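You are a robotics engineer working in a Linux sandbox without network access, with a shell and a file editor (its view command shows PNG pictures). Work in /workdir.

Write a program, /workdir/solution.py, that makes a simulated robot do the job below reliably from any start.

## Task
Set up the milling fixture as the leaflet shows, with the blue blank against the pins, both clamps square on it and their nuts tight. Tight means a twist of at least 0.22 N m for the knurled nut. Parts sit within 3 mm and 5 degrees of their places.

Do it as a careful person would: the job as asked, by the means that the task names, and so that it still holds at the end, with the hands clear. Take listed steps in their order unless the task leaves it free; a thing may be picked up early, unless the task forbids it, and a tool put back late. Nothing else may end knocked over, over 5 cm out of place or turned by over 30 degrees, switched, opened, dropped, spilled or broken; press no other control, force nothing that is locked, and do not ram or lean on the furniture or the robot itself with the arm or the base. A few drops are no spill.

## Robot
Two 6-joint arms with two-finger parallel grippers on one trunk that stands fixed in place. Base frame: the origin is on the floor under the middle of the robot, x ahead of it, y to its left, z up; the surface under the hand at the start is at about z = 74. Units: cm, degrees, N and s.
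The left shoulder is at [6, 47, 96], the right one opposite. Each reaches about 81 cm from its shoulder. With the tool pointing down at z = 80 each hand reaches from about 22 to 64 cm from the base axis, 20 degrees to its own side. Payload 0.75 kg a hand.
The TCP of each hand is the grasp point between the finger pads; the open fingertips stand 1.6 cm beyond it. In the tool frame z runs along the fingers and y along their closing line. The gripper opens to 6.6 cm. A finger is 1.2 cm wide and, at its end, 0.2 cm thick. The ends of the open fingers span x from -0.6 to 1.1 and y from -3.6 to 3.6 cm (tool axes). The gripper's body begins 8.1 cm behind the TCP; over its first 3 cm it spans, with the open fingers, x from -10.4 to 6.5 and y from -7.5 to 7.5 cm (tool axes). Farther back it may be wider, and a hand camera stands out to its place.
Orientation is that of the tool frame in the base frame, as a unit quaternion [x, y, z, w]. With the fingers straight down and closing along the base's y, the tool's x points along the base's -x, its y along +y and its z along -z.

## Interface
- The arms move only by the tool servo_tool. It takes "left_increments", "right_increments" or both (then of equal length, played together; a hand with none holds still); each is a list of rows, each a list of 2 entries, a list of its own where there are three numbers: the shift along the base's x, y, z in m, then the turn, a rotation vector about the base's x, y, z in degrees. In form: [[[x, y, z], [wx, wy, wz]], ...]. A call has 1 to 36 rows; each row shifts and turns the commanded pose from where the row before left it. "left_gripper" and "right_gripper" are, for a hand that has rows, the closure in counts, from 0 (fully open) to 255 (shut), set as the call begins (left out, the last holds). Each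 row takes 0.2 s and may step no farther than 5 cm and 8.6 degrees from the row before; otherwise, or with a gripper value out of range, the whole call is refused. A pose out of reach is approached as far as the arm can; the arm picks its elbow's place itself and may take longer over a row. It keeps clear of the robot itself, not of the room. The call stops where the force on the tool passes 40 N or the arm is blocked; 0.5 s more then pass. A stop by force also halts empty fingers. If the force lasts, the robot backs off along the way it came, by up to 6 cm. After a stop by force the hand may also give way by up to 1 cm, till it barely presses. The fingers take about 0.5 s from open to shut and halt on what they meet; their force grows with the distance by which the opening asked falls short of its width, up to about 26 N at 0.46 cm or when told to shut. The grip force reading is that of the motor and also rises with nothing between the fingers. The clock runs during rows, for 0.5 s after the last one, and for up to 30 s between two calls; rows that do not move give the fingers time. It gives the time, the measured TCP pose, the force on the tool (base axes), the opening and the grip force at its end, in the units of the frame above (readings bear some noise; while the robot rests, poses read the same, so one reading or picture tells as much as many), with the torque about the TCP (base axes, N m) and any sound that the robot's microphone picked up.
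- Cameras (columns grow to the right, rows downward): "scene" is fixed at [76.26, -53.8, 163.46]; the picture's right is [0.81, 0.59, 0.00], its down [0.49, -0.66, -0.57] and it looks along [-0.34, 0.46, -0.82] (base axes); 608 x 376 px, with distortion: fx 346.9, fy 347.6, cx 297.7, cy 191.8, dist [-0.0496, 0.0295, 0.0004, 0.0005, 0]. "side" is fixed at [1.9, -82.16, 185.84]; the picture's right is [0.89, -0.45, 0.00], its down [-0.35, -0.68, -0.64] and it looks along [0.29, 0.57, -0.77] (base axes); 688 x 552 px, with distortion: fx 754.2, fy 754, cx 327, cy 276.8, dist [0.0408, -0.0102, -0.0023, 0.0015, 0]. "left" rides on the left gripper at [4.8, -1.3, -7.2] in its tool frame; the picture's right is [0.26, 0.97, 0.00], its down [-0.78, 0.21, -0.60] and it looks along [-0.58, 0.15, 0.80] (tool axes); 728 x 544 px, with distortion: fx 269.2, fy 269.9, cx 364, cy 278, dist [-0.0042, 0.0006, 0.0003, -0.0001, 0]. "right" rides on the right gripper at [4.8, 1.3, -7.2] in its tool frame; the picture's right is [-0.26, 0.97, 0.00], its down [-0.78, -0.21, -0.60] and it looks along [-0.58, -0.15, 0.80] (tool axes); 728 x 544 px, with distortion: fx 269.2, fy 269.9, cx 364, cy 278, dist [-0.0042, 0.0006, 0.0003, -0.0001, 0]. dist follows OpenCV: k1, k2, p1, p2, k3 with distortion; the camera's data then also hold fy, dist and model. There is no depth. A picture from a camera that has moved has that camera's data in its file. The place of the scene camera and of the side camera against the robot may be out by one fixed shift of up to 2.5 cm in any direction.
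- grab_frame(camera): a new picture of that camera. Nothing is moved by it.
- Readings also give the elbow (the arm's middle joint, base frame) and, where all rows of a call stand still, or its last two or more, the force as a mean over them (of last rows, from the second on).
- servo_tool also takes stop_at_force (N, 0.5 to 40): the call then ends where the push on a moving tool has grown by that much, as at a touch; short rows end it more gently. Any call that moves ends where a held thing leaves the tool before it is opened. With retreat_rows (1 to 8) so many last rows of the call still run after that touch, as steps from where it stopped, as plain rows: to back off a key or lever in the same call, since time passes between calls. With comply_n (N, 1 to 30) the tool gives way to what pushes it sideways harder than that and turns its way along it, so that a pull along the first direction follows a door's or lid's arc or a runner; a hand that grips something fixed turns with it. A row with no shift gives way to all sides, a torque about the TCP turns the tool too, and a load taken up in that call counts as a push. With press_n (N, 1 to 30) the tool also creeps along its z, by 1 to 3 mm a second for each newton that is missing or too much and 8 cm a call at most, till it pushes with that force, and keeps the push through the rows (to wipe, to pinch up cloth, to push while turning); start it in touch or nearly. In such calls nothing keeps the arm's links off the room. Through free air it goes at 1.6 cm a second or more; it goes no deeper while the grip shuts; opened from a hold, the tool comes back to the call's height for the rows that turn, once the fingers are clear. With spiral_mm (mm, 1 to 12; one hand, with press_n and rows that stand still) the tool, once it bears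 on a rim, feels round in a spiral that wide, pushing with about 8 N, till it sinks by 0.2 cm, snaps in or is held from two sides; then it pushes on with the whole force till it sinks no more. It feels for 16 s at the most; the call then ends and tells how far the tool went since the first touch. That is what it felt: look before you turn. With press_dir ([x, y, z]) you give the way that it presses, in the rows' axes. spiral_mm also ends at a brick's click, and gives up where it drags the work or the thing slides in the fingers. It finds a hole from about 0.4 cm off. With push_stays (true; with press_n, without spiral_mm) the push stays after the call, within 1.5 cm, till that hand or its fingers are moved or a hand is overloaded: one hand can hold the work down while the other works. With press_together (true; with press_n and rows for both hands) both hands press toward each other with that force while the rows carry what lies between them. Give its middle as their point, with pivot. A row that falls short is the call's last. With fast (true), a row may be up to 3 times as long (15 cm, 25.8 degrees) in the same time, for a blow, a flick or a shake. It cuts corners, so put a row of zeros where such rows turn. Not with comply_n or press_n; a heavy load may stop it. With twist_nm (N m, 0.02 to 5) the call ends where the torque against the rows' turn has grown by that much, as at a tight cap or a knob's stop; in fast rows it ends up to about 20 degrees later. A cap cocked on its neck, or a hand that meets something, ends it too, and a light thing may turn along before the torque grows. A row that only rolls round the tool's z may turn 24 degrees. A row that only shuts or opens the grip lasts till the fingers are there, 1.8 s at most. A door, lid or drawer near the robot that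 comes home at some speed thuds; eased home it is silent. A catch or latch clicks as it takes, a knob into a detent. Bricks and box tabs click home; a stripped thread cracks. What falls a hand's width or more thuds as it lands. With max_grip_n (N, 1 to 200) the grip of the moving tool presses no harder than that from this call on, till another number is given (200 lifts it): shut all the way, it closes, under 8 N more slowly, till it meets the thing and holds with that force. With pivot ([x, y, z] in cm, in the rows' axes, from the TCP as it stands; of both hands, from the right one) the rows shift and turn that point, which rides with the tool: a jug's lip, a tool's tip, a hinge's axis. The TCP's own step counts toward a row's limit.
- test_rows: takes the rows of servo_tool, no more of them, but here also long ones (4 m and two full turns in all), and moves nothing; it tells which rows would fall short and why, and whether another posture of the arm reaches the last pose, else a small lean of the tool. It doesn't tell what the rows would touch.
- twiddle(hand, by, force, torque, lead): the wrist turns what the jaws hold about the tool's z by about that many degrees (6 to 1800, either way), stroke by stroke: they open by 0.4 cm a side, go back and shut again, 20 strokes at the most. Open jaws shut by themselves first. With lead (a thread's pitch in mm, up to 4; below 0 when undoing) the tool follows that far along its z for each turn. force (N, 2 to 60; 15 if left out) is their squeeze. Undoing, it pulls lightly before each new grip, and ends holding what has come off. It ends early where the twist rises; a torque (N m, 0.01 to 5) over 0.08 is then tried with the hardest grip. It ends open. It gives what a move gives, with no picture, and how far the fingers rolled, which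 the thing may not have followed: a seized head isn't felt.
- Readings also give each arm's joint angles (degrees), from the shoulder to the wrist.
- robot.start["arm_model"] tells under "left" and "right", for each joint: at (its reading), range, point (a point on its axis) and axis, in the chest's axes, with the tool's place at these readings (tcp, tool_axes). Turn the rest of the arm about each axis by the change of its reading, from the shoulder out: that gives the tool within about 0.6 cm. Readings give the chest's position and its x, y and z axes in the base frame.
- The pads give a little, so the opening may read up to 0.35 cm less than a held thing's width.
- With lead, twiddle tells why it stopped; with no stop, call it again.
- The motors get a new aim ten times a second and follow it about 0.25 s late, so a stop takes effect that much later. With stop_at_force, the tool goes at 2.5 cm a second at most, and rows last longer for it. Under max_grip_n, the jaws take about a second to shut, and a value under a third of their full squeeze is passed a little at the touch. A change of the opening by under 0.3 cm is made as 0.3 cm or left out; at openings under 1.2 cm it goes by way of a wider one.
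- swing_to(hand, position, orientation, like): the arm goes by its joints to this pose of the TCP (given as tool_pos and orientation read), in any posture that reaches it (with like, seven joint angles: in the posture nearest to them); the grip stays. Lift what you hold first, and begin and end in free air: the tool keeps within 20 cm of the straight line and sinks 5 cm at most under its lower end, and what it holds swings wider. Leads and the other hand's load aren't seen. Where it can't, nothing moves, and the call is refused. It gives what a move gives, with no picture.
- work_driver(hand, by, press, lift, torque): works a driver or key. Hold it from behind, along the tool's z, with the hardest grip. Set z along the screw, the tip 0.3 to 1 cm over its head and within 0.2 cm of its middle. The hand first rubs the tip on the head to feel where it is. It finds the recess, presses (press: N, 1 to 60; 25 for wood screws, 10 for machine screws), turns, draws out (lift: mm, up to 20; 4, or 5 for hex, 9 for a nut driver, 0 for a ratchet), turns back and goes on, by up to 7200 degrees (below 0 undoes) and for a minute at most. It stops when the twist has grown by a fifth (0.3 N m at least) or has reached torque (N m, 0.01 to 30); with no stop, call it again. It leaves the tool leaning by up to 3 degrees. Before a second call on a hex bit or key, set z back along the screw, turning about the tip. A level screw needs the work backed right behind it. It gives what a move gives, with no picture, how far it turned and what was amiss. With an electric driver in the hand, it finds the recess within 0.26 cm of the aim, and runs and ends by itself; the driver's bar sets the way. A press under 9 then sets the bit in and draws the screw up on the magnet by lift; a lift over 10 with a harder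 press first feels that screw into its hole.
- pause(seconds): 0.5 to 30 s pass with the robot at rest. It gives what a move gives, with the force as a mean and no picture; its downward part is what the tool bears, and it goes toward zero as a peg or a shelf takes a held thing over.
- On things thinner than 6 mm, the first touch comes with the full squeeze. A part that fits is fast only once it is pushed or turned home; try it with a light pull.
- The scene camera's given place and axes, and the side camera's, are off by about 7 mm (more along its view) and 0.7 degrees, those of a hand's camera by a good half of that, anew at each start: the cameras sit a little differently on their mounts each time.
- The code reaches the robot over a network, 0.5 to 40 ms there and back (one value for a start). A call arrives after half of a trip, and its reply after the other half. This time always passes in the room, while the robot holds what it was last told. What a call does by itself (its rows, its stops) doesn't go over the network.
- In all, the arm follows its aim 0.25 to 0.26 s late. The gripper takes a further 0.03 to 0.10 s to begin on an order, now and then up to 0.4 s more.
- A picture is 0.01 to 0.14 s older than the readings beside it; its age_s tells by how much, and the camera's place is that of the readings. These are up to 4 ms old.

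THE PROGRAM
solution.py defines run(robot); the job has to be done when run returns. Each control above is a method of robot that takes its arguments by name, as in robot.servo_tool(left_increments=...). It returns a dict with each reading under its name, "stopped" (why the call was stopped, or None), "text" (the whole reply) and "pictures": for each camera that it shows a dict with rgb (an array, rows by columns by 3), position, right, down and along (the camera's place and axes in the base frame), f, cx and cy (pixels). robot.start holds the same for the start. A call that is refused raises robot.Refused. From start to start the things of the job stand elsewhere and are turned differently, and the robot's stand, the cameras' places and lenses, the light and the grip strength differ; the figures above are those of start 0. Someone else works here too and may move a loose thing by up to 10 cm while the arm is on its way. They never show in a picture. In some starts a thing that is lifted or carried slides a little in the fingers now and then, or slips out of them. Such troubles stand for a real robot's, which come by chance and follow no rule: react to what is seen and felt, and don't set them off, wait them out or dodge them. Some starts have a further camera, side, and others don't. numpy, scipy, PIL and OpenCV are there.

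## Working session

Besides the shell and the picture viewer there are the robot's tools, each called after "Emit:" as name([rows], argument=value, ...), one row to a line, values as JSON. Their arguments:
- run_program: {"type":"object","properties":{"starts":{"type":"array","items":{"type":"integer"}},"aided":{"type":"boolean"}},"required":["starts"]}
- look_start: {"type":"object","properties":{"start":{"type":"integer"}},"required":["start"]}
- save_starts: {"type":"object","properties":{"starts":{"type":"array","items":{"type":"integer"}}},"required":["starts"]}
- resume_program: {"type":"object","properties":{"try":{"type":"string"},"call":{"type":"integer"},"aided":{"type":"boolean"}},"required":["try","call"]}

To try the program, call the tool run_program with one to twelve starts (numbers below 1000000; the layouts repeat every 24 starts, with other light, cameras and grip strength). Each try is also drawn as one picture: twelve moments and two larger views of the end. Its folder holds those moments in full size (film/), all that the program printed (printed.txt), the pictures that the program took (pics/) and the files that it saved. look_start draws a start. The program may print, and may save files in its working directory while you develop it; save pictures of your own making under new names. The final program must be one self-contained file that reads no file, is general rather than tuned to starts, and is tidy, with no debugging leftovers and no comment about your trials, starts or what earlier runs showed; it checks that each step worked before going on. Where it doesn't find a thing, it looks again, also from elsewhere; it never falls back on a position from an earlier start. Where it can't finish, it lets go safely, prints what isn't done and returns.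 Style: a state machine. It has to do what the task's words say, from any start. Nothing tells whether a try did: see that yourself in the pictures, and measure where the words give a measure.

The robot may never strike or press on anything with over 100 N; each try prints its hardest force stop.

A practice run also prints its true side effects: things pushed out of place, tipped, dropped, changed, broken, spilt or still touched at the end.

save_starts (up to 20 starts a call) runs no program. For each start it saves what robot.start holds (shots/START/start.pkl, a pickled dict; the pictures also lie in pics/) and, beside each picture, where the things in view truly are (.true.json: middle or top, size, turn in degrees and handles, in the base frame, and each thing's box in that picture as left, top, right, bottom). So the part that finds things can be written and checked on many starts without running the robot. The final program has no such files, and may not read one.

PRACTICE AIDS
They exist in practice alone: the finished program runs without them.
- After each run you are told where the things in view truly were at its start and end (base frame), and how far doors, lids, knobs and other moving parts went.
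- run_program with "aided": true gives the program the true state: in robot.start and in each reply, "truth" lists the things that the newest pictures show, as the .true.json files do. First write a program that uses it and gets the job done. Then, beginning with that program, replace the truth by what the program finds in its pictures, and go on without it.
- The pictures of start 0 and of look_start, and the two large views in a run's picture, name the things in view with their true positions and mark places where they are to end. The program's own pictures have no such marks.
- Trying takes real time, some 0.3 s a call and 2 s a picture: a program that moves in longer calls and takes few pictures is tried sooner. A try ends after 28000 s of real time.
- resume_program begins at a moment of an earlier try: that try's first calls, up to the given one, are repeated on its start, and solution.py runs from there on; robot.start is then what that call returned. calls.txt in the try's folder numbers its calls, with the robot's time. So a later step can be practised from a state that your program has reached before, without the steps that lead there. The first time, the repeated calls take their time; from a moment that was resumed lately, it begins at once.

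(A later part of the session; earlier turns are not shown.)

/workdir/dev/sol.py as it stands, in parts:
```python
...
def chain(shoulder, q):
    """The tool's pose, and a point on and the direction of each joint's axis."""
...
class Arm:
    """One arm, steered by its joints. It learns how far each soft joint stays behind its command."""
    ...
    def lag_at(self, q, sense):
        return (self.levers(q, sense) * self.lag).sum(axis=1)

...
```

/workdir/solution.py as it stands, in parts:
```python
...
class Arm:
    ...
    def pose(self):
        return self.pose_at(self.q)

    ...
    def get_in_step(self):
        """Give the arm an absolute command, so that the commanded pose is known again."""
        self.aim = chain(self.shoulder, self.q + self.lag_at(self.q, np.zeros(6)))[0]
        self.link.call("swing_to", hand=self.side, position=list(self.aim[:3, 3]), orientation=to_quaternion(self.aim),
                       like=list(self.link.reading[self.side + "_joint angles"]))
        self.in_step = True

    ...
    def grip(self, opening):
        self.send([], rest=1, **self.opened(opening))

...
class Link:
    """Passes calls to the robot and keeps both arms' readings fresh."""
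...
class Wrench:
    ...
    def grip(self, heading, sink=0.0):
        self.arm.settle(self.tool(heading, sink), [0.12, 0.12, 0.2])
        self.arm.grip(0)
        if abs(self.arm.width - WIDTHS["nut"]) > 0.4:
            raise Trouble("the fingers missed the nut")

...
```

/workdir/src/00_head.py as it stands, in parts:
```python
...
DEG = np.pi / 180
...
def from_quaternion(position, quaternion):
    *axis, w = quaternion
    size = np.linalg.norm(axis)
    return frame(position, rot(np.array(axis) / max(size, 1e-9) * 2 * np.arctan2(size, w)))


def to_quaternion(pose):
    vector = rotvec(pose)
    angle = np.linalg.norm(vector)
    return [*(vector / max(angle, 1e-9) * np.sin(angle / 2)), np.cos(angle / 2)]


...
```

```bash
cd /workdir; cat dev/t67.py; awk '$2>300 && $2<400' runs/054_start158/calls.txt | tr '\n' ';'; ls runs/054_start158/pics | tr '\n' ' '
```

```text
import re,glob,sys
for f in sorted(glob.glob('/workdir/runs/0*/log.txt')):
    run=f.split('/')[-2]
    if run[:3] not in sys.argv[1:]: continue
    t=open(f).read()
    p=re.findall(r'pushed (\[.*?\]) .*?F (\[.*?\])',t); s=re.findall(r'PLACED\d blank \S+ (\[.*?\]) (\S+)',t); d=re.findall(r'===== 8 blank .*?\] (\w+) .*drop \[.*?\] (h\S+ l\S+)',t)[-1:]
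    n=lambda x:[float(v) for v in x[1:-1].split()]
    print(run[4:],*d[0] if d else '',' '.join(f'y{n(a)[1]:+.1f}/F{n(b)[1]:+.0f}' for a,b in p[1:]),'|',' '.join(f'({n(a)[0]:+.1f},{n(a)[1]:+.1f},{b})' for a,b in s))
200 301.2 s servo_tool;201 305.8 s servo_tool;202 306.0 s grab_frame;203 306.9 s servo_tool;204 307.6 s servo_tool;205 308.9 s servo_tool;206 309.2 s grab_frame;207 310.3 s servo_tool;208 311.2 s servo_tool;209 312.7 s servo_tool;210 313.0 s grab_frame;211 317.0 s servo_tool;212 317.3 s grab_frame;213 319.2 s servo_tool;214 319.9 s servo_tool;215 320.8 s servo_tool;216 322.1 s servo_tool;217 328.1 s servo_tool;218 328.4 s grab_frame;219 329.5 s servo_tool;220 330.2 s servo_tool;221 331.0 s servo_tool;222 332.3 s servo_tool;223 333.0 s servo_tool;224 333.9 s servo_tool;225 335.3 s servo_tool;226 337.2 s servo_tool;227 339.1 s servo_tool;228 339.9 s swing_to;229 340.8 s servo_tool;230 342.6 s servo_tool;231 343.9 s servo_tool;232 345.2 s servo_tool;233 345.5 s grab_frame;234 350.4 s servo_tool;235 350.7 s grab_frame;236 352.6 s servo_tool;237 357.0 s servo_tool;238 357.7 s swing_to;239 359.1 s servo_tool;240 362.2 s servo_tool;241 362.5 s grab_frame;242 364.8 s servo_tool;243 365.1 s grab_frame;244 368.3 s servo_tool;245 368.5 s grab_frame;246 378.2 s servo_tool;247 378.5 s grab_frame;248 380.5 s servo_tool;249 384.8 s servo_tool;250 385.6 s swing_to;251 386.9 s servo_tool;252 389.6 s servo_tool;253 389.9 s grab_frame;254 392.0 s servo_tool;255 392.3 s grab_frame;256 395.5 s servo_tool;257 395.7 s grab_frame;000_left.json 000_left.png 000_right.json 000_right.png 000_scene.json 000_scene.png 000_side.json 000_side.png 007_left.json 007_left.png 010_left.json 010_left.png 012_left.json 012_left.png 015_left.json 015_left.png 017_left.json 017_left.png 020_left.json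 020_left.png 022_left.json 022_left.png 025_left.json 025_left.png 027_left.json 027_left.png 029_left.json 029_left.png 032_left.json 032_left.png 034_left.json 034_left.png 037_left.json 037_left.png 039_left.json 039_left.png 041_left.json 041_left.png 044_right.json 044_right.png 046_right.json 046_right.png 049_right.json 049_right.png 051_right.json 051_right.png 054_right.json 054_right.png 056_right.json 056_right.png 059_right.json 059_right.png 061_right.json 061_right.png 064_right.json 064_right.png 066_right.json 066_right.png 068_right.json 068_right.png 071_right.json 071_right.png 073_right.json 073_right.png 075_right.json 075_right.png 078_right.json 078_right.png 081_left.json 081_left.png 087_left.json 087_left.png 092_left.json 092_left.png 097_left.json 097_left.png 100_left.json 100_left.png 106_left.json 106_left.png 109_left.json 109_left.png 113_left.json 113_left.png 116_left.json 116_left.png 122_left.json 122_left.png 127_left.json 127_left.png 131_left.json 131_left.png 134_left.json 134_left.png 140_left.json 140_left.png 144_left.json 144_left.png 148_left.json 148_left.png 150_left.json 150_left.png 156_left.json 156_left.png 160_left.json 160_left.png 165_left.json 165_left.png 167_left.json 167_left.png 173_left.json 173_left.png 177_left.json 177_left.png 183_left.json 183_left.png 187_left.json 187_left.png 191_left.json 191_left.png 194_left.json 194_left.png 199_left.json 199_left.png 203_left.json 203_left.png 207_left.json 207_left.png 210_left.json 210_left.png 215_left.json 215_left.png 218_left.json 218_left.png 223_left.json 223_left.png 226_right.json 226_right.png 234_right.json 234_right.png 238_right.json 238_right.png 242_right.json 242_right.png 245_right.json 245_right.png 251_right.json 251_right.png 267_right.json 267_right.png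 269_right.json 269_right.png 276_right.json 276_right.png 278_right.json 278_right.png 280_right.json 280_right.png 283_right.json 283_right.png 289_right.json 289_right.png 291_right.json 291_right.png 293_right.json 293_right.png 296_right.json 296_right.png 302_right.json 302_right.png 306_right.json 306_right.png 314_right.json 314_right.png 316_right.json 316_right.png 322_right.json 322_right.png 326_right.json 326_right.png 331_right.json 331_right.png 333_right.json 333_right.png 338_right.json 338_right.png 342_right.json 342_right.png 345_right.json 345_right.png 347_right.json 347_right.png 352_right.json 352_right.png 361_right.json 361_right.png 364_right.json 364_right.png 366_right.json 366_right.png 371_right.json 371_right.png 374_right.json 374_right.png 378_right.json 378_right.png 384_right.json 384_right.png 390_right.json 390_right.png 395_right.json 395_right.png 402_right.json 402_right.png 409_right.json 409_right.png 416_right.json 416_right.png 423_right.json 423_right.png 430_right.json 430_right.png 437_right.json 437_right.png 445_right.json 445_right.png 451_right.json 451_right.png 458_right.json 458_right.png 464_right.json 464_right.png 472_right.json 472_right.png 479_right.json 479_right.png 486_right.json 486_right.png 493_right.json 493_right.png 499_right.json 499_right.png 506_right.json 506_right.png 512_right.json 512_right.png 520_right.json 520_right.png 526_right.json 526_right.png 574_right.json 574_right.png 576_right.json 576_right.png 581_right.json 581_right.png 586_right.json 586_right.png 590_right.json 590_right.png 595_right.json 595_right.png 601_right.json 601_right.png 608_right.json 608_right.png 614_right.json 614_right.png 620_right.json 620_right.png 626_right.json 626_right.png 633_right.json 633_right.png 640_right.json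 640_right.png 646_right.json 646_right.png 653_right.json 653_right.png 660_right.json 660_right.png 666_right.json 666_right.png 672_right.json 672_right.png 678_right.json 678_right.png 684_right.json 684_right.png 690_right.json 690_right.png 739_right.json 739_right.png 741_right.json 741_right.png 743_right.json 743_right.png 745_right.json 745_right.png 
```

```bash
cd /workdir; cat src/60_job.py
```

```text
# ---------------------------------------------------------------- the job

class State(enum.Enum):
    SURVEY = enum.auto()
    CHOOSE = enum.auto()
    SEARCH = enum.auto()
    DRAG = enum.auto()
    PICK = enum.auto()
    PLACE = enum.auto()
    THREAD = enum.auto()
    TIGHTEN = enum.auto()
    CHECK = enum.auto()
    INSPECT = enum.auto()
    RECOVER = enum.auto()
    FINISH = enum.auto()
    DONE = enum.auto()


class Job:
    """The state machine; each state is a method that gives the next state."""

    PATIENCE = 26

    def __init__(self, robot):
        self.link = Link(robot)
        self.arms = list(self.link.arms.values())
        self.world = self.hand = self.part = self.plan = self.left_in = self.lost = None
        self.hands, self.steps, self.seated, self.tight, self.phantoms = {}, [], [], [], []
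        self.rounds, self.troubles = collections.Counter(), collections.Counter()
        self.state = State.SURVEY

    def run(self):
        while self.state is not State.DONE:
            if self.state in (State.CHOOSE, State.RECOVER):
                self.rounds[len(self.seated)] += 1
                if self.rounds[len(self.seated)] > self.PATIENCE:
                    self.state = State.FINISH
            try:
                self.state = getattr(self, self.state.name.lower())()
            except (Trouble, ValueError, cv2.error) as trouble:
                print(f"{self.state.name.lower()}: {trouble}")
                self.troubles[self.part] += 1
                if self.state in (State.PICK, State.PLACE, State.CHECK) and isinstance(self.plan, Carry):
                    self.plan.arm.failed.append(self.plan.pick if self.state is State.PICK else self.plan.drop)
                self.state = State.DONE if self.state is State.FINISH else State.RECOVER

    # ----- helpers

    @property
    def step(self):
        return self.steps[len(self.seated)]

    def loose(self, *kinds):
        return [part for part in self.world.of_kind(*kinds) if part not in self.seated]

    def goal_of(self, part):
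        return next(place for kind, place in self.steps[len(self.seated):] if kind == part.kind)

    def use(self, arm):
        """Make one hand the working one, with the other out of its way."""
        for other in self.hands.values():
            if other.arm is not arm:
                other.park()
        self.hand = self.hands[arm]
        return self.hand

    def believed(self, found):
        """The things found, less those that were twice looked for in vain at the same place; doubtful ones last."""
        def doubts(thing):
            return sum(other.kind == thing.kind and overlap(thing, other) for other in self.phantoms)

        return sorted([thing for thing in found if doubts(thing) < 2], key=doubts)

    def take_stock(self, views, kinds):
        """Find anew the things of some kinds that are not yet in their places."""
        world = self.world
        world.things = [thing for thing in world.things if thing not in self.loose(*kinds)]
        for kind, count in COUNTS.items():
            missing = count - len(world.of_kind(kind))
            if missing and kind in kinds:
                found = find(world, views, kind, np.array([55, 0, world.bench]), (33, 59))
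                world.things += self.believed(found)[:missing]

    def views_of(self, spot):
        """Pictures of a spot from three sides."""
        hand, views = self.use(min(self.arms, key=lambda arm: np.linalg.norm(arm.shoulder - spot))), []
        for swivel in (0, 35, -35):
            heading = hand.arm.bearing(spot) + swivel * DEG
            tool = view_pose(hand.arm, spot, 24, heading, 5 * DEG, self.world.bench + 14)
            if tool is not None:
                hand.travel(tool, **hand.arm.opened(FULL_OPENING))
                views.append(hand.look(spot))
        return views

    def lose(self, part):
        self.lost = part
        self.world.things.remove(part)
        self.world.upset.add(part.kind)
        return State.SEARCH

    def look_again(self, part):
        """Fit a resting part in a close picture; gives how it has moved, or None where it is not there."""
        before, view = part.pose, self.hand.look(part.middle)
        if before[2, 3] > self.world.bench + 2:
            least = 0.27 if is_upright(before) else 0.17
        else:
            least = 0.52 if part.kind in PERIODS else 0.27
        if fit_resting(part, [view], self.world.bodies(part), 0.9, min(0.25, 0.8 / part.shape.radius)) > least:
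            return part.pose @ inverse(before)
        self.phantoms.append(Thing(part.kind, before))
        return None

    # ----- states

    def survey(self):
        """Calibrate both arms on the plate and look over the bench."""
        survey, views = Survey(self.arms, BENCH), []
        for arm in self.arms:
            arm.swing(posted(arm, PARKED))
        for arm in self.arms:
            views += calibrate(arm, survey) + scan(arm, LOOKOUTS[1:])
        self.world = World(survey.plate)
        for arm in self.arms:
            arm.wood = wood_colour([arm.place(view) for view in views if view.arm is arm], self.world.bench)
        self.world.outline = bench_outline(self.world, views)
        self.hands = {arm: Hand(arm, self.world) for arm in self.arms}
        self.steps = leaflet_steps(survey.plate)
        self.take_stock(views, COUNTS)
        return State.CHOOSE

    def choose(self):
        """Pick the part for the leaflet's next step, or one that is in its way, and plan how to move it."""
        if len(self.seated) == len(self.steps):
            return State.INSPECT
        kind, place = self.step
        room = [Thing(kind, shifted(place.pose, rise * UP)) for rise in (0, place.entry)]
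        parts = [part for part in self.loose(*HEIGHTS) if any(overlap(part, taken) for taken in room)]
        for self.part in parts:
            if kind == self.part.kind == "nut" and on_axis(self.part, place):
                return State.TIGHTEN
            if kind == self.part.kind and sits(self.part, place):
                self.seated.append(self.part)
                return State.CHOOSE
        parts = parts or self.loose(kind)
        if not parts:
            return State.SEARCH
        parts.sort(key=lambda part: np.linalg.norm(part.middle - place.pose[:3, 3])
                   + 60 * (part.kind in PEGS and not is_upright(part.pose)) + 50 * (self.troubles[part] // 2))
        for self.part in parts:
            goal = self.goal_of(self.part)
            self.plan = plan_carry(self.world, self.arms, self.part, goal, direct=self.part.kind == kind)
            draggable = self.part.kind in PERIODS and self.part.middle[2] < self.world.bench + 1.5
            if draggable and (self.plan is None or 14 < self.plan.cost < TUMBLED_COST):
                self.plan = plan_drag(self.world, self.arms, self.part) or self.plan
            if self.plan:
                return State.PICK if isinstance(self.plan, Carry) else State.DRAG
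        print(f"choose: no hand can get at the {self.part.kind}")
        self.rounds[len(self.seated)] += 4
        self.phantoms.append(Thing(self.part.kind, self.part.pose))
        return self.lose(self.part)

    def search(self):
        """Look for a missing part: first near where it was lost, then all over the bench, then on the plate."""
        world, kind, views, lost, self.lost = self.world, self.step[0], [], self.lost, None
        if lost:
            kind, spot = lost.kind, np.r_[lost.middle[:2], world.bench]
            views = self.views_of(spot)
            found = self.believed(find(world, views, kind, spot, (15, 15))) if views else []
            if found:
                world.things.append(found[0])
                return State.CHOOSE
        swivel = (15, -15, 0)[self.rounds[len(self.seated)] % 3]
        for arm in self.arms:
            self.use(arm).travel(posted(arm, LOOKOUTS[0]))
            views += scan(arm, LOOKOUTS, swivel)
        self.take_stock(views, ("stand", "board", kind))
        if len(world.of_kind(kind)) < COUNTS[kind]:
            for top in world.of_kind(*TOPS):
                world.things += self.believed(find_on_top(world, self.views_of(top.middle), kind, top))[:1]
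                if len(world.of_kind(kind)) == COUNTS[kind]:
                    break
        if not self.loose(kind):
            self.take_stock(views, COUNTS)
        if not self.loose(kind):
            self.rounds[len(self.seated)] += 5
            self.phantoms.clear()
            raise Trouble(f"no {kind} is to be seen")
        return State.CHOOSE

    def drag(self):
        """Draw a part in with the shut fingertips on its top."""
        plan, part = self.plan, self.part
        hand, before = self.use(plan.arm), part.middle
        hand.travel(shifted(plan.start, HOVER * UP), **plan.arm.opened(0))
        change = self.look_again(part)
        if change is None:
            return self.lose(part)
        if np.linalg.norm(part.middle - before) > 0.8:
            return State.CHOOSE
        plan.arm.line(shifted(plan.start, carry(change, plan.start[:3, 3]) - plan.start[:3, 3]), 1.0, free=False)
        plan.arm.press(6, 1.2 * plan.stroke)
        hand.lift(HOVER)
        part.pose = change @ plan.result
        return self.lose(part)

    def pick(self):
        """Go over the part, see that it is still there, and take it."""
        plan, part = self.plan, self.part
        hand, before = self.use(plan.arm), part.middle
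        hand.travel(shifted(plan.pick, HOVER * UP), **plan.arm.opened(plan.opening))
        change = self.look_again(part)
        if change is None:
            return self.lose(part)
        tool = change @ plan.pick
        if np.linalg.norm(part.middle - before) > 0.8 or plan.arm.solve(tool, 3 * DEG) is None:
            return State.CHOOSE
        hand.take(part, tool, plan.hold.span)
        hand.lift(HOVER)
        return State.PLACE

    def place(self):
        """Bring the held part to its place, and let it go there."""
        hand, place, kind = self.hand, self.plan.place, self.part.kind
        self.left_in, final = place, place is self.step[1]
        aside = place.pose[:3, :3] @ [0.4, -0.6, 0] if final and kind == "blank" else np.zeros(3)
        over = shifted(place.pose, aside + (place.entry + (1.3 if place.entry else 2.3)) * UP)
        hand.travel(hand.tool_for(over, self.plan.drop))
        if place.entry:
            hand.enter(place)
        else:
            hand.align(shifted(over, -0.5 * UP))
        if kind == "nut" and final:
            return State.THREAD
        if not place.release:
            hand.lay(shifted(place.pose, aside), final)
        self.part.pose = place.pose
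        if aside.any():
            hand.push_home(place, self.plan.leaving)
        else:
            hand.let_go(self.plan.leaving)
        hand.lift(HOVER)
        return State.CHECK

    def thread(self):
        """Start the held nut on its thread."""
        hand, place, nut = self.hand, self.step[1], self.part
        arm, nut.pose = hand.arm, hand.held_pose
        hold = inverse(arm.pose) @ frame(nut.pose[:3, 3], rot_z(heading_of(arm.pose)))
        wrench = Wrench(self.world, arm, nut, place, hold)
        wrench.height = hand.above(place)
        try:
            wrench.turn(max(wrench.heading - 60 * DEG, wrench.headings.min(initial=wrench.heading - 10 * DEG)), 0.15)
        finally:
            hand.let_go(NUT_OPENING)
        hand.lift(HOVER)
        return State.CHECK

    def tighten(self):
        """Run the nut down its stud, stroke by stroke, and pull it up tight."""
        nut, place = self.part, self.step[1]
        ways = [(Wrench(self.world, arm, nut, place, hold.pose), hold.cost)
                for arm in self.arms for hold in holds_of("nut") if not hold.lying]
        wrench = max(ways, key=lambda way: min(len(way[0].headings), 30) - 6 * way[1])[0]
        if len(wrench.headings) < 5:
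            raise Trouble("no hand can turn the nut")
        arm, hand, turned = wrench.arm, self.use(wrench.arm), 0.0
        wrench.height = nut.pose[2, 3] - place.pose[2, 3]
        hand.travel(shifted(wrench.tool(wrench.headings[0]), HOVER * UP), **arm.opened(NUT_OPENING))
        arm.line(wrench.tool(wrench.headings[0]), 1.0)
        try:
            while nut not in self.tight and turned < (3 if wrench.height > 0.62 else 10) * 2 * np.pi:
                low = wrench.height < 0.22
                first, last = wrench.middle(13 if low else 99)[[0, -1]]
                wrench.go_back(first)
                if fit_placed(nut, place, [hand.look(wrench.seat)], self.world.bodies(nut)) > SEEN:
                    wrench.height = nut.pose[2, 3] - place.pose[2, 3]
                wrench.grip(first, -0.3)
                free = wrench.turn(last, -0.2, twist_nm=0.15 if low else 0.25) and arm.torque < 0.27
                turned += first - last
                wrench.height = max(0.0, wrench.height - PITCH * (first - last) / (2 * np.pi))
                if not free and wrench.pull_up() > TIGHT:
                    self.tight.append(nut)
        finally:
            nut.pose = shifted(place.pose, wrench.height * UP)
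            hand.let_go(NUT_OPENING)
        hand.lift(HOVER)
        if nut not in self.tight and wrench.height > 0.62:
            print("tighten: the nut has not caught its thread")
            self.plan = plan_carry(self.world, self.arms, nut, place)
            return State.PICK if self.plan else State.CHOOSE
        self.left_in = place
        return State.CHECK

    def check(self):
        """See whether the part rests where it was put, if need be from more sides."""
        part, place = self.part, self.left_in
        final, spot = place is self.step[1], place.pose[:3, 3]
        if not final and not place.entry:
            return self.lose(part) if self.look_again(part) is None else State.CHOOSE
        riding = part.kind == "nut" and part not in self.tight
        seen = find_placed(self.world, part, place, [self.hand.look(spot)])
        if not seen or not (riding or sits(part, place)):
            seen = find_placed(self.world, part, place, self.views_of(spot))
        if not seen:
            print(f"check: the {part.kind} is not where it was put")
            return self.lose(part)
        if not riding:
            if not sits(part, place):
                self.tight = [nut for nut in self.tight if nut is not part]
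                raise Trouble(f"the {part.kind} does not sit in its place")
            part.pose = place.pose if place.release else part.pose
            self.seated += [part] if final else []
        return State.CHOOSE

    def inspect(self):
        """See that the blank and the clamps have kept their places while the nuts were tightened."""
        views = self.views_of(self.world.plate[:3, 3] + 2 * UP)
        for part, (kind, place) in zip(self.seated, self.steps):
            if kind in PERIODS:
                if fit_placed(part, place, views, self.world.bodies(part)) < SEEN or not sits(part, place, 1):
                    print(f"not done: a {kind} has not kept its place")
        return State.FINISH

    def recover(self):
        """After any trouble: get the hand clear, then go on with the part if it is still held, or look for it."""
        hand = self.hand
        if hand is None:
            return State.CHOOSE if self.steps else State.SURVEY
        part = hand.part
        hand.arm.get_in_step()
        if part and part.kind == "nut" and hand.has_entered(self.step[1], -0.08, 0.35):
            self.left_in = self.step[1]
            hand.let_go(NUT_OPENING)
            hand.lift(HOVER)
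            return State.CHECK
        if not hand.holds():
            if part:
                part.pose = hand.held_pose
                hand.let_go(max(hand.arm.width + 1, self.plan.leaving))
            hand.lift(HOVER)
            return self.lose(part) if part else State.CHOOSE
        hand.lift(HOVER)
        if self.troubles[part] % 4:
            hand.measure_grasp(hand.look(hand.held_pose[:3, 3]))
            part.pose = hand.held_pose
            direct = part.kind == self.step[0] and self.troubles[part] % 4 < 3
            held = hand.arm, Hold(hand.grasp, 0, span=hand.span)
            plan = plan_carry(self.world, self.arms, part, self.goal_of(part), held, direct)
            if plan:
                self.plan = plan
                return State.PLACE
        hand.set_down(central_spots(self.world, self.arms))
        return self.lose(part)

    def finish(self):
        """Put down what is held, take the hands away and tell what is not done."""
        if not self.steps:
            print("not done: the plate was not found, so no part is in its place")
        for kind, _ in self.steps[len(self.seated):]:
            print(f"not done: a {kind} is not in its place")
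        for hand in self.hands.values():
            if hand.part:
                hand.set_down(central_spots(self.world, self.arms))
            hand.park()
        return State.DONE


def run(robot):
    Job(robot).run()
```

```bash
cd /workdir; sed -n 1,95p src/55_handle.py; python3 dev/t67.py 046 047 048 053
```

```text
# ---------------------------------------------------------------- handling

HOVER = 3.2
ROUTES = ((13.5, 0), (16, 0), (14, 6), (18, 6), (16, 13), (21, 13))


class Hand:
    """An arm at work in the world, and the part that it holds."""

    def __init__(self, arm, world):
        self.arm, self.world = arm, world
        self.part = self.grasp = None
        self.span = 0.0

    @property
    def held_pose(self):
        return self.arm.pose @ self.grasp

    def clearance(self, path):
        """The least gap between the hand, with what it holds, and everything else."""
        tools = [self.arm.pose_at(q) for q in path]
        around = Surroundings(self.world.bodies(self.part), tools[0][:3, 3], np.inf)
        gaps = [around.hand_gap(tool, self.arm.width) for tool in tools]
        if self.part:
            gaps += [around.gap(self.part.shape, tool @ self.grasp) for tool in tools]
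        return min(*gaps, *[tool[2, 3] - self.world.bench - 9 for tool in tools])

    def travel(self, goal, **options):
        """Go up, over everything and down to a pose."""
        arm, routes = self.arm, []
        arm.trim = np.zeros(3)
        for height, back in ROUTES:
            height += self.world.bench
            corners = [arm.raised(arm.pose, height), arm.raised(arm.pose, height, back),
                       arm.raised(goal, height, back), arm.raised(goal, height), goal]
            path, last, gap = [arm.q], arm.pose, 0
            for leg, corner in enumerate(corners):
                if leg in (2, 4) or np.abs(twist(last, corner)).max() > 0.3:
                    rows = arm.way(path[-1], corner, 4.0 if leg == 2 else 3.0, leg != 2)
                    gap = self.clearance(rows) if leg == 2 else gap
                    path, last = path + rows, corner
            routes.append((gap, path[1:]))
            if gap > 1.6:
                break
        arm.follow(max(routes, key=lambda route: route[0])[1], **options)

    def lift(self, height):
        arm = self.arm
        arm.line(arm.raised(arm.pose, min(arm.pose[2, 3] + height, self.world.bench + 17)), free=False)

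    def park(self):
        parked = posted(self.arm, PARKED)
        if np.linalg.norm(self.arm.pose[:3, 3] - parked[:3, 3]) > 3:
            self.travel(parked)

    def look(self, target):
        """A picture; where it shows the plate, the arm's place is corrected by it near a target point."""
        view = self.arm.look()
        if np.linalg.norm(target - self.world.plate[:3, 3]) < 14:
            found = sight_plate(view, self.world.plate, view.pose, 7, (0.15, 0.3 * DEG))
            if found is not None:
                self.arm.trim = self.arm.trim + carry(found[0] @ inverse(view.pose), target) - target
        return self.arm.place(view)

    def take(self, part, tool, span):
        """Go down round a part and grip it."""
        arm = self.arm
        arm.line(tool, 1.0)
        arm.settle(tool, 0.13)
        arm.grip(0)
        self.part, self.grasp, self.span = part, inverse(arm.pose) @ part.pose, span
        if not span:
            self.grasp[1, 3] -= carry(self.grasp, part.shape.middle)[1]
        if not self.holds():
            raise Trouble(f"the fingers missed the {part.kind}")
        arm.load = MASSES.get(part.kind, 0.02)

    def holds(self):
        if self.part is None:
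            return False
        return self.arm.width > 0.5 if self.span else -0.45 < self.arm.width - WIDTHS[self.part.kind] < 0.25

    def let_go(self, opening):
        self.arm.grip(opening)
        self.part, self.arm.load = None, 0.0

    def measure_grasp(self, view):
        """See how the part sits between the fingers."""
        if not self.holds():
            raise Trouble(f"the {self.part.kind} has left the fingers")
        if self.span:
            return
        before = view.tool @ self.grasp
        pose, support = fit_held(self.part.shape, before, view, self.world.bodies(self.part))
start80 left h-90 l0 y+0.7/F-9 | (-0.6,+0.9,-0.1) (+0.2,-0.2,0.2)
start81 right h90 l0 y+1.5/F-6 | (-0.8,+0.8,-0.3) (+0.1,+0.1,-0.2)
start82 right h91 l35 y+0.9/F-6 | (-0.7,-0.3,-0.3) (-0.1,-0.4,-0.2)
start83 left h-90 l25 y-0.4/F-7 y-1.2/F-2 y+0.9/F-12 | (-1.1,-1.9,-0.1) (-0.9,-1.4,-0.1) (-0.9,+1.0,0.0) (-0.0,+0.3,0.0)
start84 left h-90 l0 y+0.9/F-6 | (-0.7,+0.7,-0.3) (+0.0,+0.6,0.0)
start85 left h-90 l0 y+0.3/F-10 | (-1.0,+0.4,-0.0) (-0.3,+0.2,0.1)
start86 right h90 l18 y+2.1/F-7 | (-1.0,-0.9,-0.0) (-0.3,-1.2,0.1)
start87 right h90 l25 y+1.4/F-6 | (-0.8,+0.3,-0.3) (+0.0,+0.3,-0.2)
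start88 left h-90 l0 y+0.4/F-11 | (-0.8,+1.2,0.2) (-0.2,+0.3,0.3)
start89 left h-91 l10 y-0.3/F-14 | (-0.9,+0.7,-0.2) (-0.2,+0.2,0.0)
start90 right h90 l10 y+1.1/F-8 | (-1.1,-0.1,-0.0) (-0.2,-0.1,-0.1)
start91 left h-91 l25 y+1.8/F-11 | (-0.7,+0.7,0.3) (-0.2,-0.5,0.2)
start100 left h-89 l25 y+0.8/F-8 | (-0.9,+0.9,-0.0) (-0.2,+0.3,0.2)
start101 left h-89 l0 y+1.1/F-8 | (-0.5,+0.8,0.2) (+0.1,+0.3,0.3)
start102 right h90 l10 y+1.5/F-5 | (-0.8,-0.5,-0.3) (-0.2,-0.3,-0.2)
start103 left h-90 l25 y+0.3/F-9 | (-0.6,+1.7,-0.0) (-0.9,+1.0,-0.1) (-0.0,+0.3,-0.1)
start92 right h90 l18 y+2.8/F-4 | (-1.1,-0.3,-0.1) (-0.3,-0.1,0.0)
start93 left h-89 l0 y+1.5/F-9 | (-0.6,+0.3,-0.1) (+0.0,+0.0,-0.0)
start94 right h90 l18 y+0.5/F-10 | (-1.0,-0.3,-0.3) (-0.3,-0.9,0.0)
start95 left h-90 l25 y+0.9/F-4 | (-1.0,-0.2,-0.0) (-0.4,+0.2,0.1)
start96 right h90 l25 y+1.4/F-7 | (-0.9,+0.6,-0.3) (-0.2,+0.5,-0.2)
start97 right h89 l35 y+3.4/F-7 | (-1.1,-1.5,-0.1) (-1.0,-1.0,-0.0) (-0.2,-1.7,0.0)
start98 left h-90 l0 y+1.1/F-11 | (-0.7,+0.8,-0.3) (+0.9,+1.4,-1.0)
start99 left h90 l10 y+0.7/F+5 y-0.5/F-5 y+2.2/F-4 | (-1.2,-19.7,1.7) (+2.0,+8.6,-12.5) (-0.7,+0.8,0.1) (+0.1,+0.3,0.1)
start112 left h-90 l0 y+1.2/F-12 | (-1.0,+0.8,-0.0) (-0.1,-0.1,0.1)
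start113  | 
start116 right h90 l18 y+1.5/F-6 | (-1.2,-0.6,-0.1)
start117 left h-89 l0 y+0.9/F-7 | (-1.0,+0.4,0.1) (-0.3,+0.1,0.2)
start118 right h90 l18 y+1.6/F-10 | (-0.8,-0.2,-0.1) (-0.2,-0.4,0.0)
start119 left h-90 l25 y+1.0/F-7 | (-1.0,+0.9,0.0) (-0.3,+0.4,0.2)
start121 right h89 l35 y+1.7/F-9 | (-0.7,-1.0,-0.3) (-0.1,-0.6,-0.1)
start123 left h-90 l0 y+1.8/F-8 | (-0.7,+0.8,0.1) (-0.1,+0.2,0.1)
start124 left h-89 l25 y+1.1/F-8 | (-0.7,+0.5,0.0) (-0.2,+0.5,0.3)
start126 right h90 l10 y+1.3/F-7 | (-0.7,+0.5,-0.1) (-0.1,+0.3,-0.2)
start130 right h90 l35 y+0.9/F-7 | (-0.8,-0.8,-0.4) (+0.1,-1.1,-0.0)
start140 right h90 l18 y+1.9/F-7 | (-0.9,-0.4,-0.2) (-0.2,+0.2,-0.0)
start104 left h-90 l0 y+1.7/F-6 | (-0.4,+1.0,-0.0) (+0.2,+0.8,0.1)
start105 right h90 l0 y+2.0/F-8 | (-0.9,+0.2,-0.3) (-0.0,-0.1,-0.1)
start106 right h91 l35 y+1.4/F-4 | (-0.8,-0.2,-0.4) (-0.1,-0.4,-0.2)
start107 right h90 l25 y+2.5/F-10 | (-0.8,-0.4,-0.3) (+0.1,-0.5,-0.3)
start108 left h-90 l0 y+1.4/F-11 | (-1.0,+1.1,-0.1) (-0.4,+0.5,0.2)
start109 left h-90 l0 y+1.4/F-10 | (-1.1,+0.3,-0.0) (-0.4,-0.2,0.1)
start110 right h90 l18 y+1.8/F-7 | (-0.7,-1.2,0.2) (+0.1,-1.5,0.1)
start111 right h90 l25 y+0.6/F-5 | (-0.8,+0.2,-0.3) (+0.0,+0.1,-0.2)
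start114 right h90 l10 y+1.4/F-5 | (-1.1,-0.7,-0.0) (+0.1,+0.4,-0.6)
start115 left h-90 l25 y+0.4/F-8 | (-0.6,+0.2,0.2) (+0.1,-0.1,0.0)
start120 right h90 l25 y+1.2/F-6 | (-0.8,-1.0,-0.2) (-0.1,-1.2,-0.2)
start122 left h-90 l0 y+0.8/F-9 | (-0.8,+0.7,-0.3) (+0.5,+1.0,-0.7)
```

```bash
cd /workdir; cp solution.py /tmp/final_054.py; cp -r src /tmp/src_054; cat dev/build.sh; cat > dev/x_push.py <<'EOF'

def run(robot):
    link = Link(robot)
    arm = link.arms["right"]
    def tell(name):
        r = robot.grab_frame(camera="right")
        b = [t for t in r["truth"] if "blank" in str(t.get("name", t))]
        print(name, b[0] if name == "start" else {k: v for k, v in b[0].items() if k in ("middle", "turn", "turned", "turn_deg")}, "tool", np.round(arm.pose[:3, 3], 2), "F", link.reading["right_force"], "w", arm.width)
    tell("start")
    arm.get_in_step()
    tell("in step")
    arm.grip(5.2)
    tell("let go")
EOF
bash dev/build.sh dev/x_push.py; grep -n "leaving" src/50_plan.py | head; grep -n "blank" src/30_shapes.py src/40_world.py src/50_plan.py
```

```text
#!/bin/bash
# build.sh extra...  -> solution.py
cd /workdir; cat src/*.py "$@" > solution.py; cat src/*.py dev/rec.py dev/t.py > dev/sol.py; python3 -m py_compile solution.py
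33:    leaving: float
181:    """Free places that suit both arms, each with the cost of leaving the part there."""
src/30_shapes.py:165:    "blank": Shape(0.4).block((-1.9, 1.9), (-7.5, 7.5), (0, 1.2)),
src/40_world.py:5:HEIGHTS = {"button": 2.6, "pin": 3.6, "post": 3.8, "blank": 1.2, "clamp": 1.2, "washer": 0.4, "nut": 1.7}
src/40_world.py:6:WIDTHS = {"button": 1.4, "pin": 1.4, "post": 1.4, "blank": 3.8, "clamp": 2.4, "washer": 2.2, "nut": 3.0}
src/40_world.py:7:MASSES = {"blank": 0.5, "clamp": 0.17, "nut": 0.07}
src/40_world.py:8:PERIODS = {"blank": np.pi, "clamp": 2 * np.pi}
src/40_world.py:64:    steps.append(("blank", Place(plate @ frame([-2.4, -0.2, 1.2]))))
src/50_plan.py:51:        if kind == "blank":
src/50_plan.py:84:    step = {"blank": 180, "clamp": 360}.get(kind, 15)
src/50_plan.py:167:    turns = np.arange(0, 1 if round_top else 180 if part.kind == "blank" else 360, 22.5) * DEG
src/50_plan.py:271:    """A drag that brings a far or hemmed-in blank or clamp to where it can be picked up; or None."""
src/50_plan.py:275:    points = box([0], (-6.2, 0, 6.2), [0.6]) if part.kind == "blank" else box((1.4, 4.3), [0], [0.6])
```

Emit:
resume_program(try="054_start158", call=227, aided=true)

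```text
start 158: the program crashed; ended at 339 s after 0 calls; force stops 0; side effects: fx blank is still touched; picture: runs/055_start158/film.png
truly, at the start (base frame, cm): rest button middle [30.1, -6.4, 75.3], turned 98.0 degrees; rest button middle [35.1, 16.7, 75.3], turned -174.0 degrees; rest button middle [69.0, 26.3, 75.3], turned 180.0 degrees; locating pin middle [67.1, 12.4, 75.8], turned 57.0 degrees; locating pin middle [58.1, 10.2, 75.8], turned 37.0 degrees; locating pin middle [36.6, 8.3, 75.8], turned -13.0 degrees; heel post middle [47.5, 32.2, 75.9], turned -3.0 degrees; heel post middle [49.0, 10.2, 75.9], turned 7.0 degrees; blued blank middle [62.9, -28.8, 74.6], turned -48.0 degrees; strap clamp middle [35.7, -18.4, 74.6], turned 33.0 degrees; thick washer middle [47.8, -26.1, 75.9], turned -93.0 degrees; strap clamp middle [62.0, -15.6, 74.6], turned -6.0 degrees; thick washer middle [47.5, -32.1, 75.9], turned -93.0 degrees; knurled nut middle [47.7, -44.6, 74.8], turned -117.0 degrees; knurled nut middle [60.5, -44.5, 74.8], turned -174.0 degrees; washer board middle [47.6, -29.1, 75.0], turned -93.0 degrees
truly, at the end (base frame, cm): rest button middle [49.0, -1.0, 76.3], turned 143.0 degrees; rest button middle [47.0, -5.0, 76.3], turned -114.0 degrees; rest button middle [49.0, -9.0, 76.3], turned -165.0 degrees; locating pin middle [44.9, -11.0, 76.8], turned 25.0 degrees; locating pin middle [45.0, 1.0, 76.8], turned 82.0 degrees; locating pin middle [47.0, 3.1, 76.8], turned 16.0 degrees; heel post middle [55.0, -9.0, 76.9], turned -109.0 degrees; heel post middle [55.0, -1.0, 76.9], turned -68.0 degrees; blued blank middle [47.5, -5.0, 78.4], turned 90.0 degrees; strap clamp middle [35.7, -18.4, 74.6],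 turned 33.0 degrees; thick washer middle [47.8, -26.1, 75.9], turned -93.0 degrees; strap clamp middle [62.0, -15.6, 74.6], turned -6.0 degrees; thick washer middle [47.5, -32.1, 75.9], turned -93.0 degrees; knurled nut middle [47.7, -44.6, 74.8], turned -117.0 degrees; knurled nut middle [60.5, -44.5, 74.8], turned -174.0 degrees; washer board middle [47.6, -29.1, 75.0], turned -93.0 degrees
Traceback (most recent call last):
  File "solution.py", line 2316, in run
    link = Link(robot)
  File "solution.py", line 373, in __init__
    self.arms = {side: Arm(self, side) for side in ("left", "right")}
                       ~~~^^^^^^^^^^^^
  File "solution.py", line 164, in __init__
    model, picture = start["arm_model"][side], start["pictures"][side]
                                               ~~~~~~~~~~~~~~~~~^^^^^^
KeyError: 'left'
```

```bash
cd /workdir; cat dev/hook.py; cat dev/rec.py; ls dev/*.py | tr '\n' ' '; sed -n 25,130p src/50_plan.py
```

```text
# ---- development only: logging hooks
def desc(T):
    return f"{T[:3,3].round(2)} h{np.arctan2(-T[0,1],T[1,1])/DEG:.0f} l{np.arctan2(-T[2,0],-T[2,2])/DEG:.0f}"
def wrapfn(owner,name,after=None,before=None):
    f=getattr(owner,name) if owner else globals()[name]
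    def g(*a,**k):
        b=before(*a,**k) if before else None
        r=f(*a,**k)
        if after: after(r,b,*a,**k)
        return r
    setattr(owner,name,g) if owner else globals().__setitem__(name,g)
LAST={}
def hook():
    def st(name):
        f=getattr(Job,name)
        def g(job):
            try:
                if name in('choose','thread','tighten','recover','search','inspect'): save(job)
            except Exception as e: log('SAVE FAILED',e)
            t0=time.process_time()
            try: r=f(job)
            except Trouble as e: log('!!! TROUBLE',name,e); raise
            if name=='choose' and r is State.PICK: p=job.plan; log('=====',len(job.seated),job.part.kind,job.part.middle,p.arm.side,f'cost {p.cost:.1f} open {p.opening:.1f}/{p.leaving:.1f}','pick',desc(p.pick),'drop',desc(p.drop),'' if p.place is job.step[1] else 'RELAY',f'cpu {time.process_time()-t0:.0f}')
            elif name=='choose' and r is State.DRAG: p=job.plan; log('===== DRAG',job.part.kind,job.part.middle,p.arm.side,p.cost,desc(p.start),p.stroke)
            elif name in('survey','search'): log(name,'->',r.name,job.world.plate[:3,3],[(t.kind,*t.middle.round(1).tolist()) for t in job.world.things[3:] if t not in job.seated and (name=='survey' or t.kind==job.step[0])])
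            elif name in('recover','finish','drag','tighten','inspect') or r is State.SEARCH: log(name,'->',r.name)
            return r
        setattr(Job,name,g)
    for s in State:
        if s.name!='DONE': st(s.name.lower())
    wrapfn(Arm,'look',lambda v,b,a:(setattr(v,'n',REC.n),LAST.update(view=v)))
    def la(r,b,job,part):
        v=LAST['view']; s=LAST['support']; t=twist(b,part.pose); log(' see',job.state.name,part.kind,f'{s:.2f}',mm(t[:3]),f'{t[5]/DEG:.1f}','trim',mm(job.hand.arm.trim))
        draw(v,[(part.shape,part.pose)],part.middle,half=70 if part.shape.radius<3 else 200,scale=2.9 if part.shape.radius<3 else 1.015,text=f'{job.state.name} {s:.2f}')
    wrapfn(Job,'look_again',la,lambda job,part:part.pose)
    def fp(r,b,part,place,views,bodies):
        t=twist(place.pose,part.pose); log(' see',f'PLACED{len(views)}',part.kind,f'{r:.2f}',mm(t[:3]),f'{t[5]/DEG:.1f}')
        for v in views[:2]: draw(v,[(part.shape,part.pose)],part.middle,half=70 if part.shape.radius<3 else 200,scale=2.9 if part.shape.radius<3 else 1.015,text=f'placed {r:.2f}')
    wrapfn(None,'fit_placed',fp); wrapfn(None,'fit_cocked',fp)
    wrapfn(None,'find_on_top',lambda r,b,w,v,k,base:log(' NOTE on top',base.kind,[t.middle for t in r],f'cpu {time.process_time()-b:.0f}'),lambda *a:time.process_time())
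    wrapfn(None,'fit_shape',lambda r,b,*a,**k:LAST.update(support=r[1],fits=LAST.get('fits',[])[-12:]+[r[1]]))
    wrapfn(None,'fit_held',lambda r,b,*a,**k:LAST.update(held=r[1]))
    def tn(r,b,w,h,sink=0,**k):
        if "twist_nm" in k or sink>0: log(' turn',w.arm.side,f'{b/DEG:.0f}>{h/DEG:.0f} at {w.heading/DEG:.0f} height {w.height:.2f}',w.arm.torque,w.arm.width,mm(((w.arm.pose@w.hold)[:3,3]-w.seat)@w.arm.pose[:3,:3])[:2],'' if r else w.arm.link.reading['stopped'][:60])
    wrapfn(Wrench,'turn',tn,lambda w,*a,**k:w.heading)
    wrapfn(Wrench,'short_stroke',lambda r,b,w,h:log(' short',r,w.arm.width,w.arm.link.reading[w.arm.side+'_gripper_force']))
    wrapfn(Wrench,'pull_up',lambda r,b,w:log(' NOTE pulled up',float(r),desc(w.arm.pose),'arc',len(w.headings)*7.5))
    wrapfn(Hand,'set_down',lambda r,b,h,s:log(' NOTE set down',desc(h.arm.pose)))
    f=Hand.measure_grasp
    def mg(h,v):
        b=h.grasp; LAST['fits']=[]; LAST['held']=0
        try: f(h,v)
        finally:
            t=twist(b,h.grasp); s=LAST['held']; log(' held',f'{s:.2f}',mm(carry(h.grasp@inverse(b),FINGERTIP)-FINGERTIP),(t[3:]/DEG).round(1),'trim',mm(h.arm.trim),'w',h.arm.width,[round(float(x),2) for x in LAST['fits']] if len(LAST['fits'])>4 or s<.4 else '')
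            sh=h.part.shape; draw(v,[(sh,v.tool@h.grasp)],carry(v.tool,FINGERTIP),half=70 if sh.radius<3 else 200,scale=2.9 if sh.radius<3 else 1.015,text=f'held {s:.2f}')
    Hand.measure_grasp=mg
    def off(h,pose): return mm((h.held_pose-pose)[:3,3]),(twist(h.tool_for(pose,h.arm.pose),h.arm.pose)[3:]/DEG).round(1),'F',np.array(h.arm.link.reading[h.arm.side+'_force'])
    wrapfn(Hand,'align',lambda r,b,h,p:log(' aligned',*off(h,p)))
    wrapfn(Hand,'bring',lambda r,b,h,p,*a,**k:log(' brought',*off(h,p)))
    wrapfn(Arm,'push',lambda r,b,a,p,f:log(' pushed',mm((a.pose-p)[:3,3]),(twist(p,a.pose)[3:]/DEG).round(1),'want',f,'F',np.array(a.link.reading[a.side+'_force'])))
    wrapfn(Hand,'enter',lambda r,b,h,p:log(' entered',*off(h,p.pose)))
    wrapfn(Hand,'take',lambda r,b,h,p,t,sp:log(' took'+(' NOTE rough' if sp else ''),mm((carry(h.arm.pose,FINGERTIP)-carry(t,FINGERTIP))@t[:3,:3]),'w',h.arm.width))
    wrapfn(Hand,'travel',lambda r,b,h,g,**k:log(' at',mm((h.arm.pose-g)[:3,3])) if np.abs((h.arm.pose-g)[:3,3]).max()>.35 else 0)
    wrapfn(Arm,'press',lambda r,b,a,*x,**k:log(' press',mm((a.pose-b)[:3,3]),a.link.reading['stopped'][:60] if a.link.reading['stopped'] else None),lambda a,*x,**k:a.pose)
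def go(job):
    globals()['print']=lambda *a:(log('PRINT',*a),a[0].startswith('not done') and not LAST.get('told') and (LAST.update(told=1),builtins.print(*a)))
    try: job.run()
    except Exception as e: log(traceback.format_exc()); builtins.print('CRASH',repr(e)[:100])
def run(robot):
    global REC
    REC=Rec(robot); hook(); go(Job(REC))

# ---- development only
import builtins, pickle, time, sys, zlib, base64, traceback
class Rec:
    """records every call"""
    def __init__(s,robot,first=0): s.r=robot; s.start=robot.start; s.Refused=robot.Refused; s.n=first; s.f=open('calls.pkl','wb'); pickle.dump(('start',first,{},{k:v for k,v in robot.start.items()}),s.f); s.t=0
    def __getattr__(s,name):
        def f(**kw):
            r=getattr(s.r,name)(**kw); s.n+=1; s.t=r.get('time',s.t)
            d=dict(r); d['pictures']={c:{k:v for k,v in p.items() if k!='rgb'} for c,p in r.get('pictures',{}).items()}
            pickle.dump((name,s.n,kw,d),s.f); s.f.flush(); return r
        return f
LOG=None; REC=None
def log(*a):
    global LOG
    if LOG is None: LOG=open('log.txt','w')
    np.set_printoptions(precision=2,suppress=True,linewidth=200)
    builtins.print(f'[{REC.n if REC else 0} {REC.t if REC else 0:.0f}]',*[round(x,2) if isinstance(x,float) else x for x in a],file=LOG,flush=True)
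dev/an.py dev/base.py dev/cal.py dev/cl.py dev/dry.py dev/ds.py dev/geo.py dev/hook.py dev/ins.py dev/lag.py dev/lag2.py dev/lag3.py dev/lay.py dev/lay2.py dev/ld.py dev/mock.py dev/mont.py dev/rec.py dev/sheet.py dev/sol.py dev/summ.py dev/summ2.py dev/t.py dev/t1.py dev/t10.py dev/t11.py dev/t12.py dev/t13.py dev/t14.py dev/t15.py dev/t16.py dev/t2.py dev/t3.py dev/t30.py dev/t31.py dev/t32.py dev/t33.py dev/t34.py dev/t35.py dev/t36.py dev/t37.py dev/t38.py dev/t39.py dev/t4.py dev/t40.py dev/t41.py dev/t42.py dev/t43.py dev/t44.py dev/t45.py dev/t46.py dev/t47.py dev/t48.py dev/t49.py dev/t5.py dev/t50.py dev/t51.py dev/t52.py dev/t53.py dev/t54.py dev/t55.py dev/t56.py dev/t57.py dev/t58.py dev/t59.py dev/t6.py dev/t60.py dev/t61.py dev/t62.py dev/t63.py dev/t64.py dev/t65.py dev/t66.py dev/t67.py dev/t68.py dev/t69.py dev/t7.py dev/t8.py dev/t9.py dev/vis.py dev/x1.py dev/x2.py dev/x3.py dev/x30.py dev/x31.py dev/x32.py dev/x33.py dev/x4.py dev/x5.py dev/x6.py dev/x7.py dev/x8.py dev/x_push.py     """One arm's way with a part: the tool's pose where it takes it and where it leaves it."""
    cost: float
    arm: Arm
    hold: Hold
    pick: np.ndarray
    opening: float
    place: Place
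    drop: np.ndarray
    leaving: float


def holding(point, heading, lean, depth):
    """The part's pose in a tool that pinches a point of it, with the fingers' lowest corner so far below that."""
    corner = np.array([0.38 + 0.55 * np.sign(lean) * min(1, abs(lean) / (10 * DEG)), 0, 1.6])
    down = np.array([np.sin(lean), 0, np.cos(lean)])
    pinch = np.array([0.38, 0, corner[2] - (depth - (corner[0] - 0.38) * down[0]) / down[2]])
    return frame(pinch) @ inverse(tool_frame(point, heading, lean))


@functools.cache
def holds_of(kind):
    """The ways to hold a kind of part, upright or lying, at each lean of the fingers."""
    holds = []
    for degrees in (0, 10, 18, 25, 30, 35, 40, 45, 50, -10, -18, -25, -30, -35, -40, -45, -50):
        lean = degrees * DEG
        cost = 0.6 * (degrees / 40) ** 2 + 0.008 * max(0, abs(degrees) - 40) ** 2 + 0.8 * (degrees < 0)
        if kind == "blank":
            holds += [Hold(holding([0, y, 0.8], np.pi / 2, lean, 0.6), cost + 2 * abs(y)) for y in (0, -1, 1)]
        elif kind == "clamp":
            holds += [Hold(holding([x, 0, 0.8], heading, lean, 0.6), cost + 0.6 * abs(x - 1.4))
                      for x in (1.4, 0, 3) for heading in (0, np.pi)]
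        elif kind == "washer":
            holds.append(Hold(holding([0, 0, 0.2], 0, lean, 0.45), cost))
            if abs(degrees) < 20:
                holds.append(Hold(holding([0, 0, 0.25], 0, lean, 0.24), cost + 2))
        elif kind == "nut":
            holds.append(Hold(holding([0, 0, 1.15], 0, lean, 0.7), cost))
        else:
            length, lying = HEIGHTS[kind], frame(rotation=rot_y(np.pi / 2))
            height = min(length - 0.4, 2.5)
            shank_hidden = degrees < 15
            holds.append(Hold(holding([0, 0, height], 0, lean, 0.7), cost + 0.5 * shank_hidden))
            ways = [(height, heading, 0.0) for heading in (0, 180) if degrees % 10 == 0 or abs(degrees) == 45]
            if abs(degrees) in (0, 25, 35, 45):
                ways += [(height, heading, 2.7) for heading in (40, 140, 220, 320)]
                ways += [(length / 2, heading, length) for heading in (90, 270)]
            for along, heading, span in ways:
                pose = holding([along, 0, 0], heading * DEG, lean, 0.56) @ lying
                holds.append(Hold(pose, cost + (7 if span else 1), True, span))
        if abs(degrees) not in (10, 25, 35):
            for (rest, height, _), heading in itertools.product(tumbled_rests(kind), (0, np.pi)):
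                pinch = carry(rest, [0, 0, 1.15]) * [1, 0, 0] if kind == "nut" else np.zeros(3)
                pose = holding(pinch + max(0.8, height - 0.3) * UP, heading, lean, 0.6) @ rest
                holds.append(Hold(pose, cost + 1, True, HEIGHTS[kind] if abs(rest[2, 1]) > 0.5 else 0.0))
    return holds


def turns_of(kind):
    """The turns about its own z under which a part is the same."""
    step = {"blank": 180, "clamp": 360}.get(kind, 15)
    return [frame(rotation=rot_z(angle)) for angle in np.arange(0, 360, step) * DEG]


def strain(arm, tool):
    """How awkward a pose is for an arm: 0 when easy, more where it has failed before, infinite when out of reach."""
    q = arm.solve(tool)
    if q is None:
        return np.inf
    spare = np.minimum(q - JOINT_LOW, JOINT_HIGH - q) / DEG
    over_deck = carry(chain(arm.shoulder, q)[0], [-3, 0, -8]) @ DECK_NORMAL - DECK_DISTANCE
    if over_deck < 0:
        return np.inf
    limits = 2 * (np.maximum(1 - np.r_[spare, over_deck] / [20, 10, 20, 30, 20, 25, 2], 0) ** 2).sum()
    failures = sum(np.all(np.abs(twist(other, tool)) < np.repeat([1.5, 12 * DEG], 3)) for other in arm.failed)
    return float(limits + 0.05 * q[5] ** 2 + 3 * failures)


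def crowding(around, bench, tool, opening, closed=0.0):
    """The cost of having the hand near other things as it comes down to a pose; infinite where it would touch."""
    fingers = np.vstack([carry(pose, shape.corners) for shape, pose in fingers_at(tool, opening)])
    if carry(tool, PALM.corners)[:, 2].min() < bench + 0.4 or fingers[:, 2].min() < bench - 0.05:
        return np.inf
    gap = around.hand_gap(tool, opening, closed)
    if gap > 0.05:
        gap = min(gap, around.hand_gap(shifted(tool, 1.5 * UP), opening))
    return 5 * max(0, 1 - gap / 0.8) ** 2 if gap > 0.05 else np.inf


class Stance:
    """The best ways for the hands to have one part at one pose."""

    def __init__(self, world, part, pose, spares):
        self.kind, self.pose, self.spares = part.kind, pose, spares
        self.bench = min(world.bench, carry(pose, part.shape.corners)[:, 2].min())
        self.around = Surroundings(world.bodies(part), pose[:3, 3])
        self.found = {}

    def effort(self, arm, tool):
        """The strain of a pose, and more where the hand's camera would see a standing peg end on."""
        return strain(arm, tool) + 12 * (self.kind in PEGS and is_upright(self.pose) and tool[2, 0] > 0.4)

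    def best(self, arm, hold):
        """The cost, the tool's pose and the fingers' opening."""
        if (arm, hold) not in self.found:
            tools = [self.pose @ turn @ inverse(hold.pose) for turn in turns_of(self.kind)]
            tools = [tool for tool in tools if abs(tool[2, 1]) < 0.1 and lean_of(tool) < 52 * DEG]
```

```bash
cd /workdir; cat > dev/x_push.py <<'EOF'

def run(robot):
    import json, pickle
    def tell(name):
        r = robot.grab_frame(camera="right")
        b = [t for t in r["truth"] if "blank" in str(t)]
        print(name, b[0] if b else None, "tool", r["right_tool_pos"], "F", r["right_force"], "w", r["right_width"])
        return r
    r = tell("start")
    q = np.array(r["right_joint angles"])[[0, 1, 3, 4, 5, 6]] * DEG
    arm = Arm.__new__(Arm)
    arm.shoulder, arm.load = np.array([6.0, -47.0, 96.0]), 0.0
    arm.lag = np.array([[0, 0.3, 0, 0], [-1.28, 0.18, 0.58, -0.9], [-0.6, 0.3, 0.15, -1.0], [-0.9, 0.15, 0, -2], [-0.6, 0.1, 0, -2], [0, 0.3, 0, 0]]) * DEG
    tool = from_quaternion(r["right_tool_pos"], r["right_orientation"])
    now = chain(arm.shoulder, q)[0]
    aim = chain(arm.shoulder, q + arm.lag_at(q, np.zeros(6)))[0]
    aim[:3, 3] += tool[:3, 3] - now[:3, 3]
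    print(now[:3, 3], aim[:3, 3])
    robot.swing_to(hand="right", position=list(aim[:3, 3]), orientation=to_quaternion(aim), like=list(r["right_joint angles"]))
    tell("in step")
    robot.servo_tool(right_increments=[[[0, 0, 0], [0, 0, 0]]], right_gripper=54)
    tell("let go")
EOF
bash dev/build.sh dev/x_push.py
```

```text
(no output)
```

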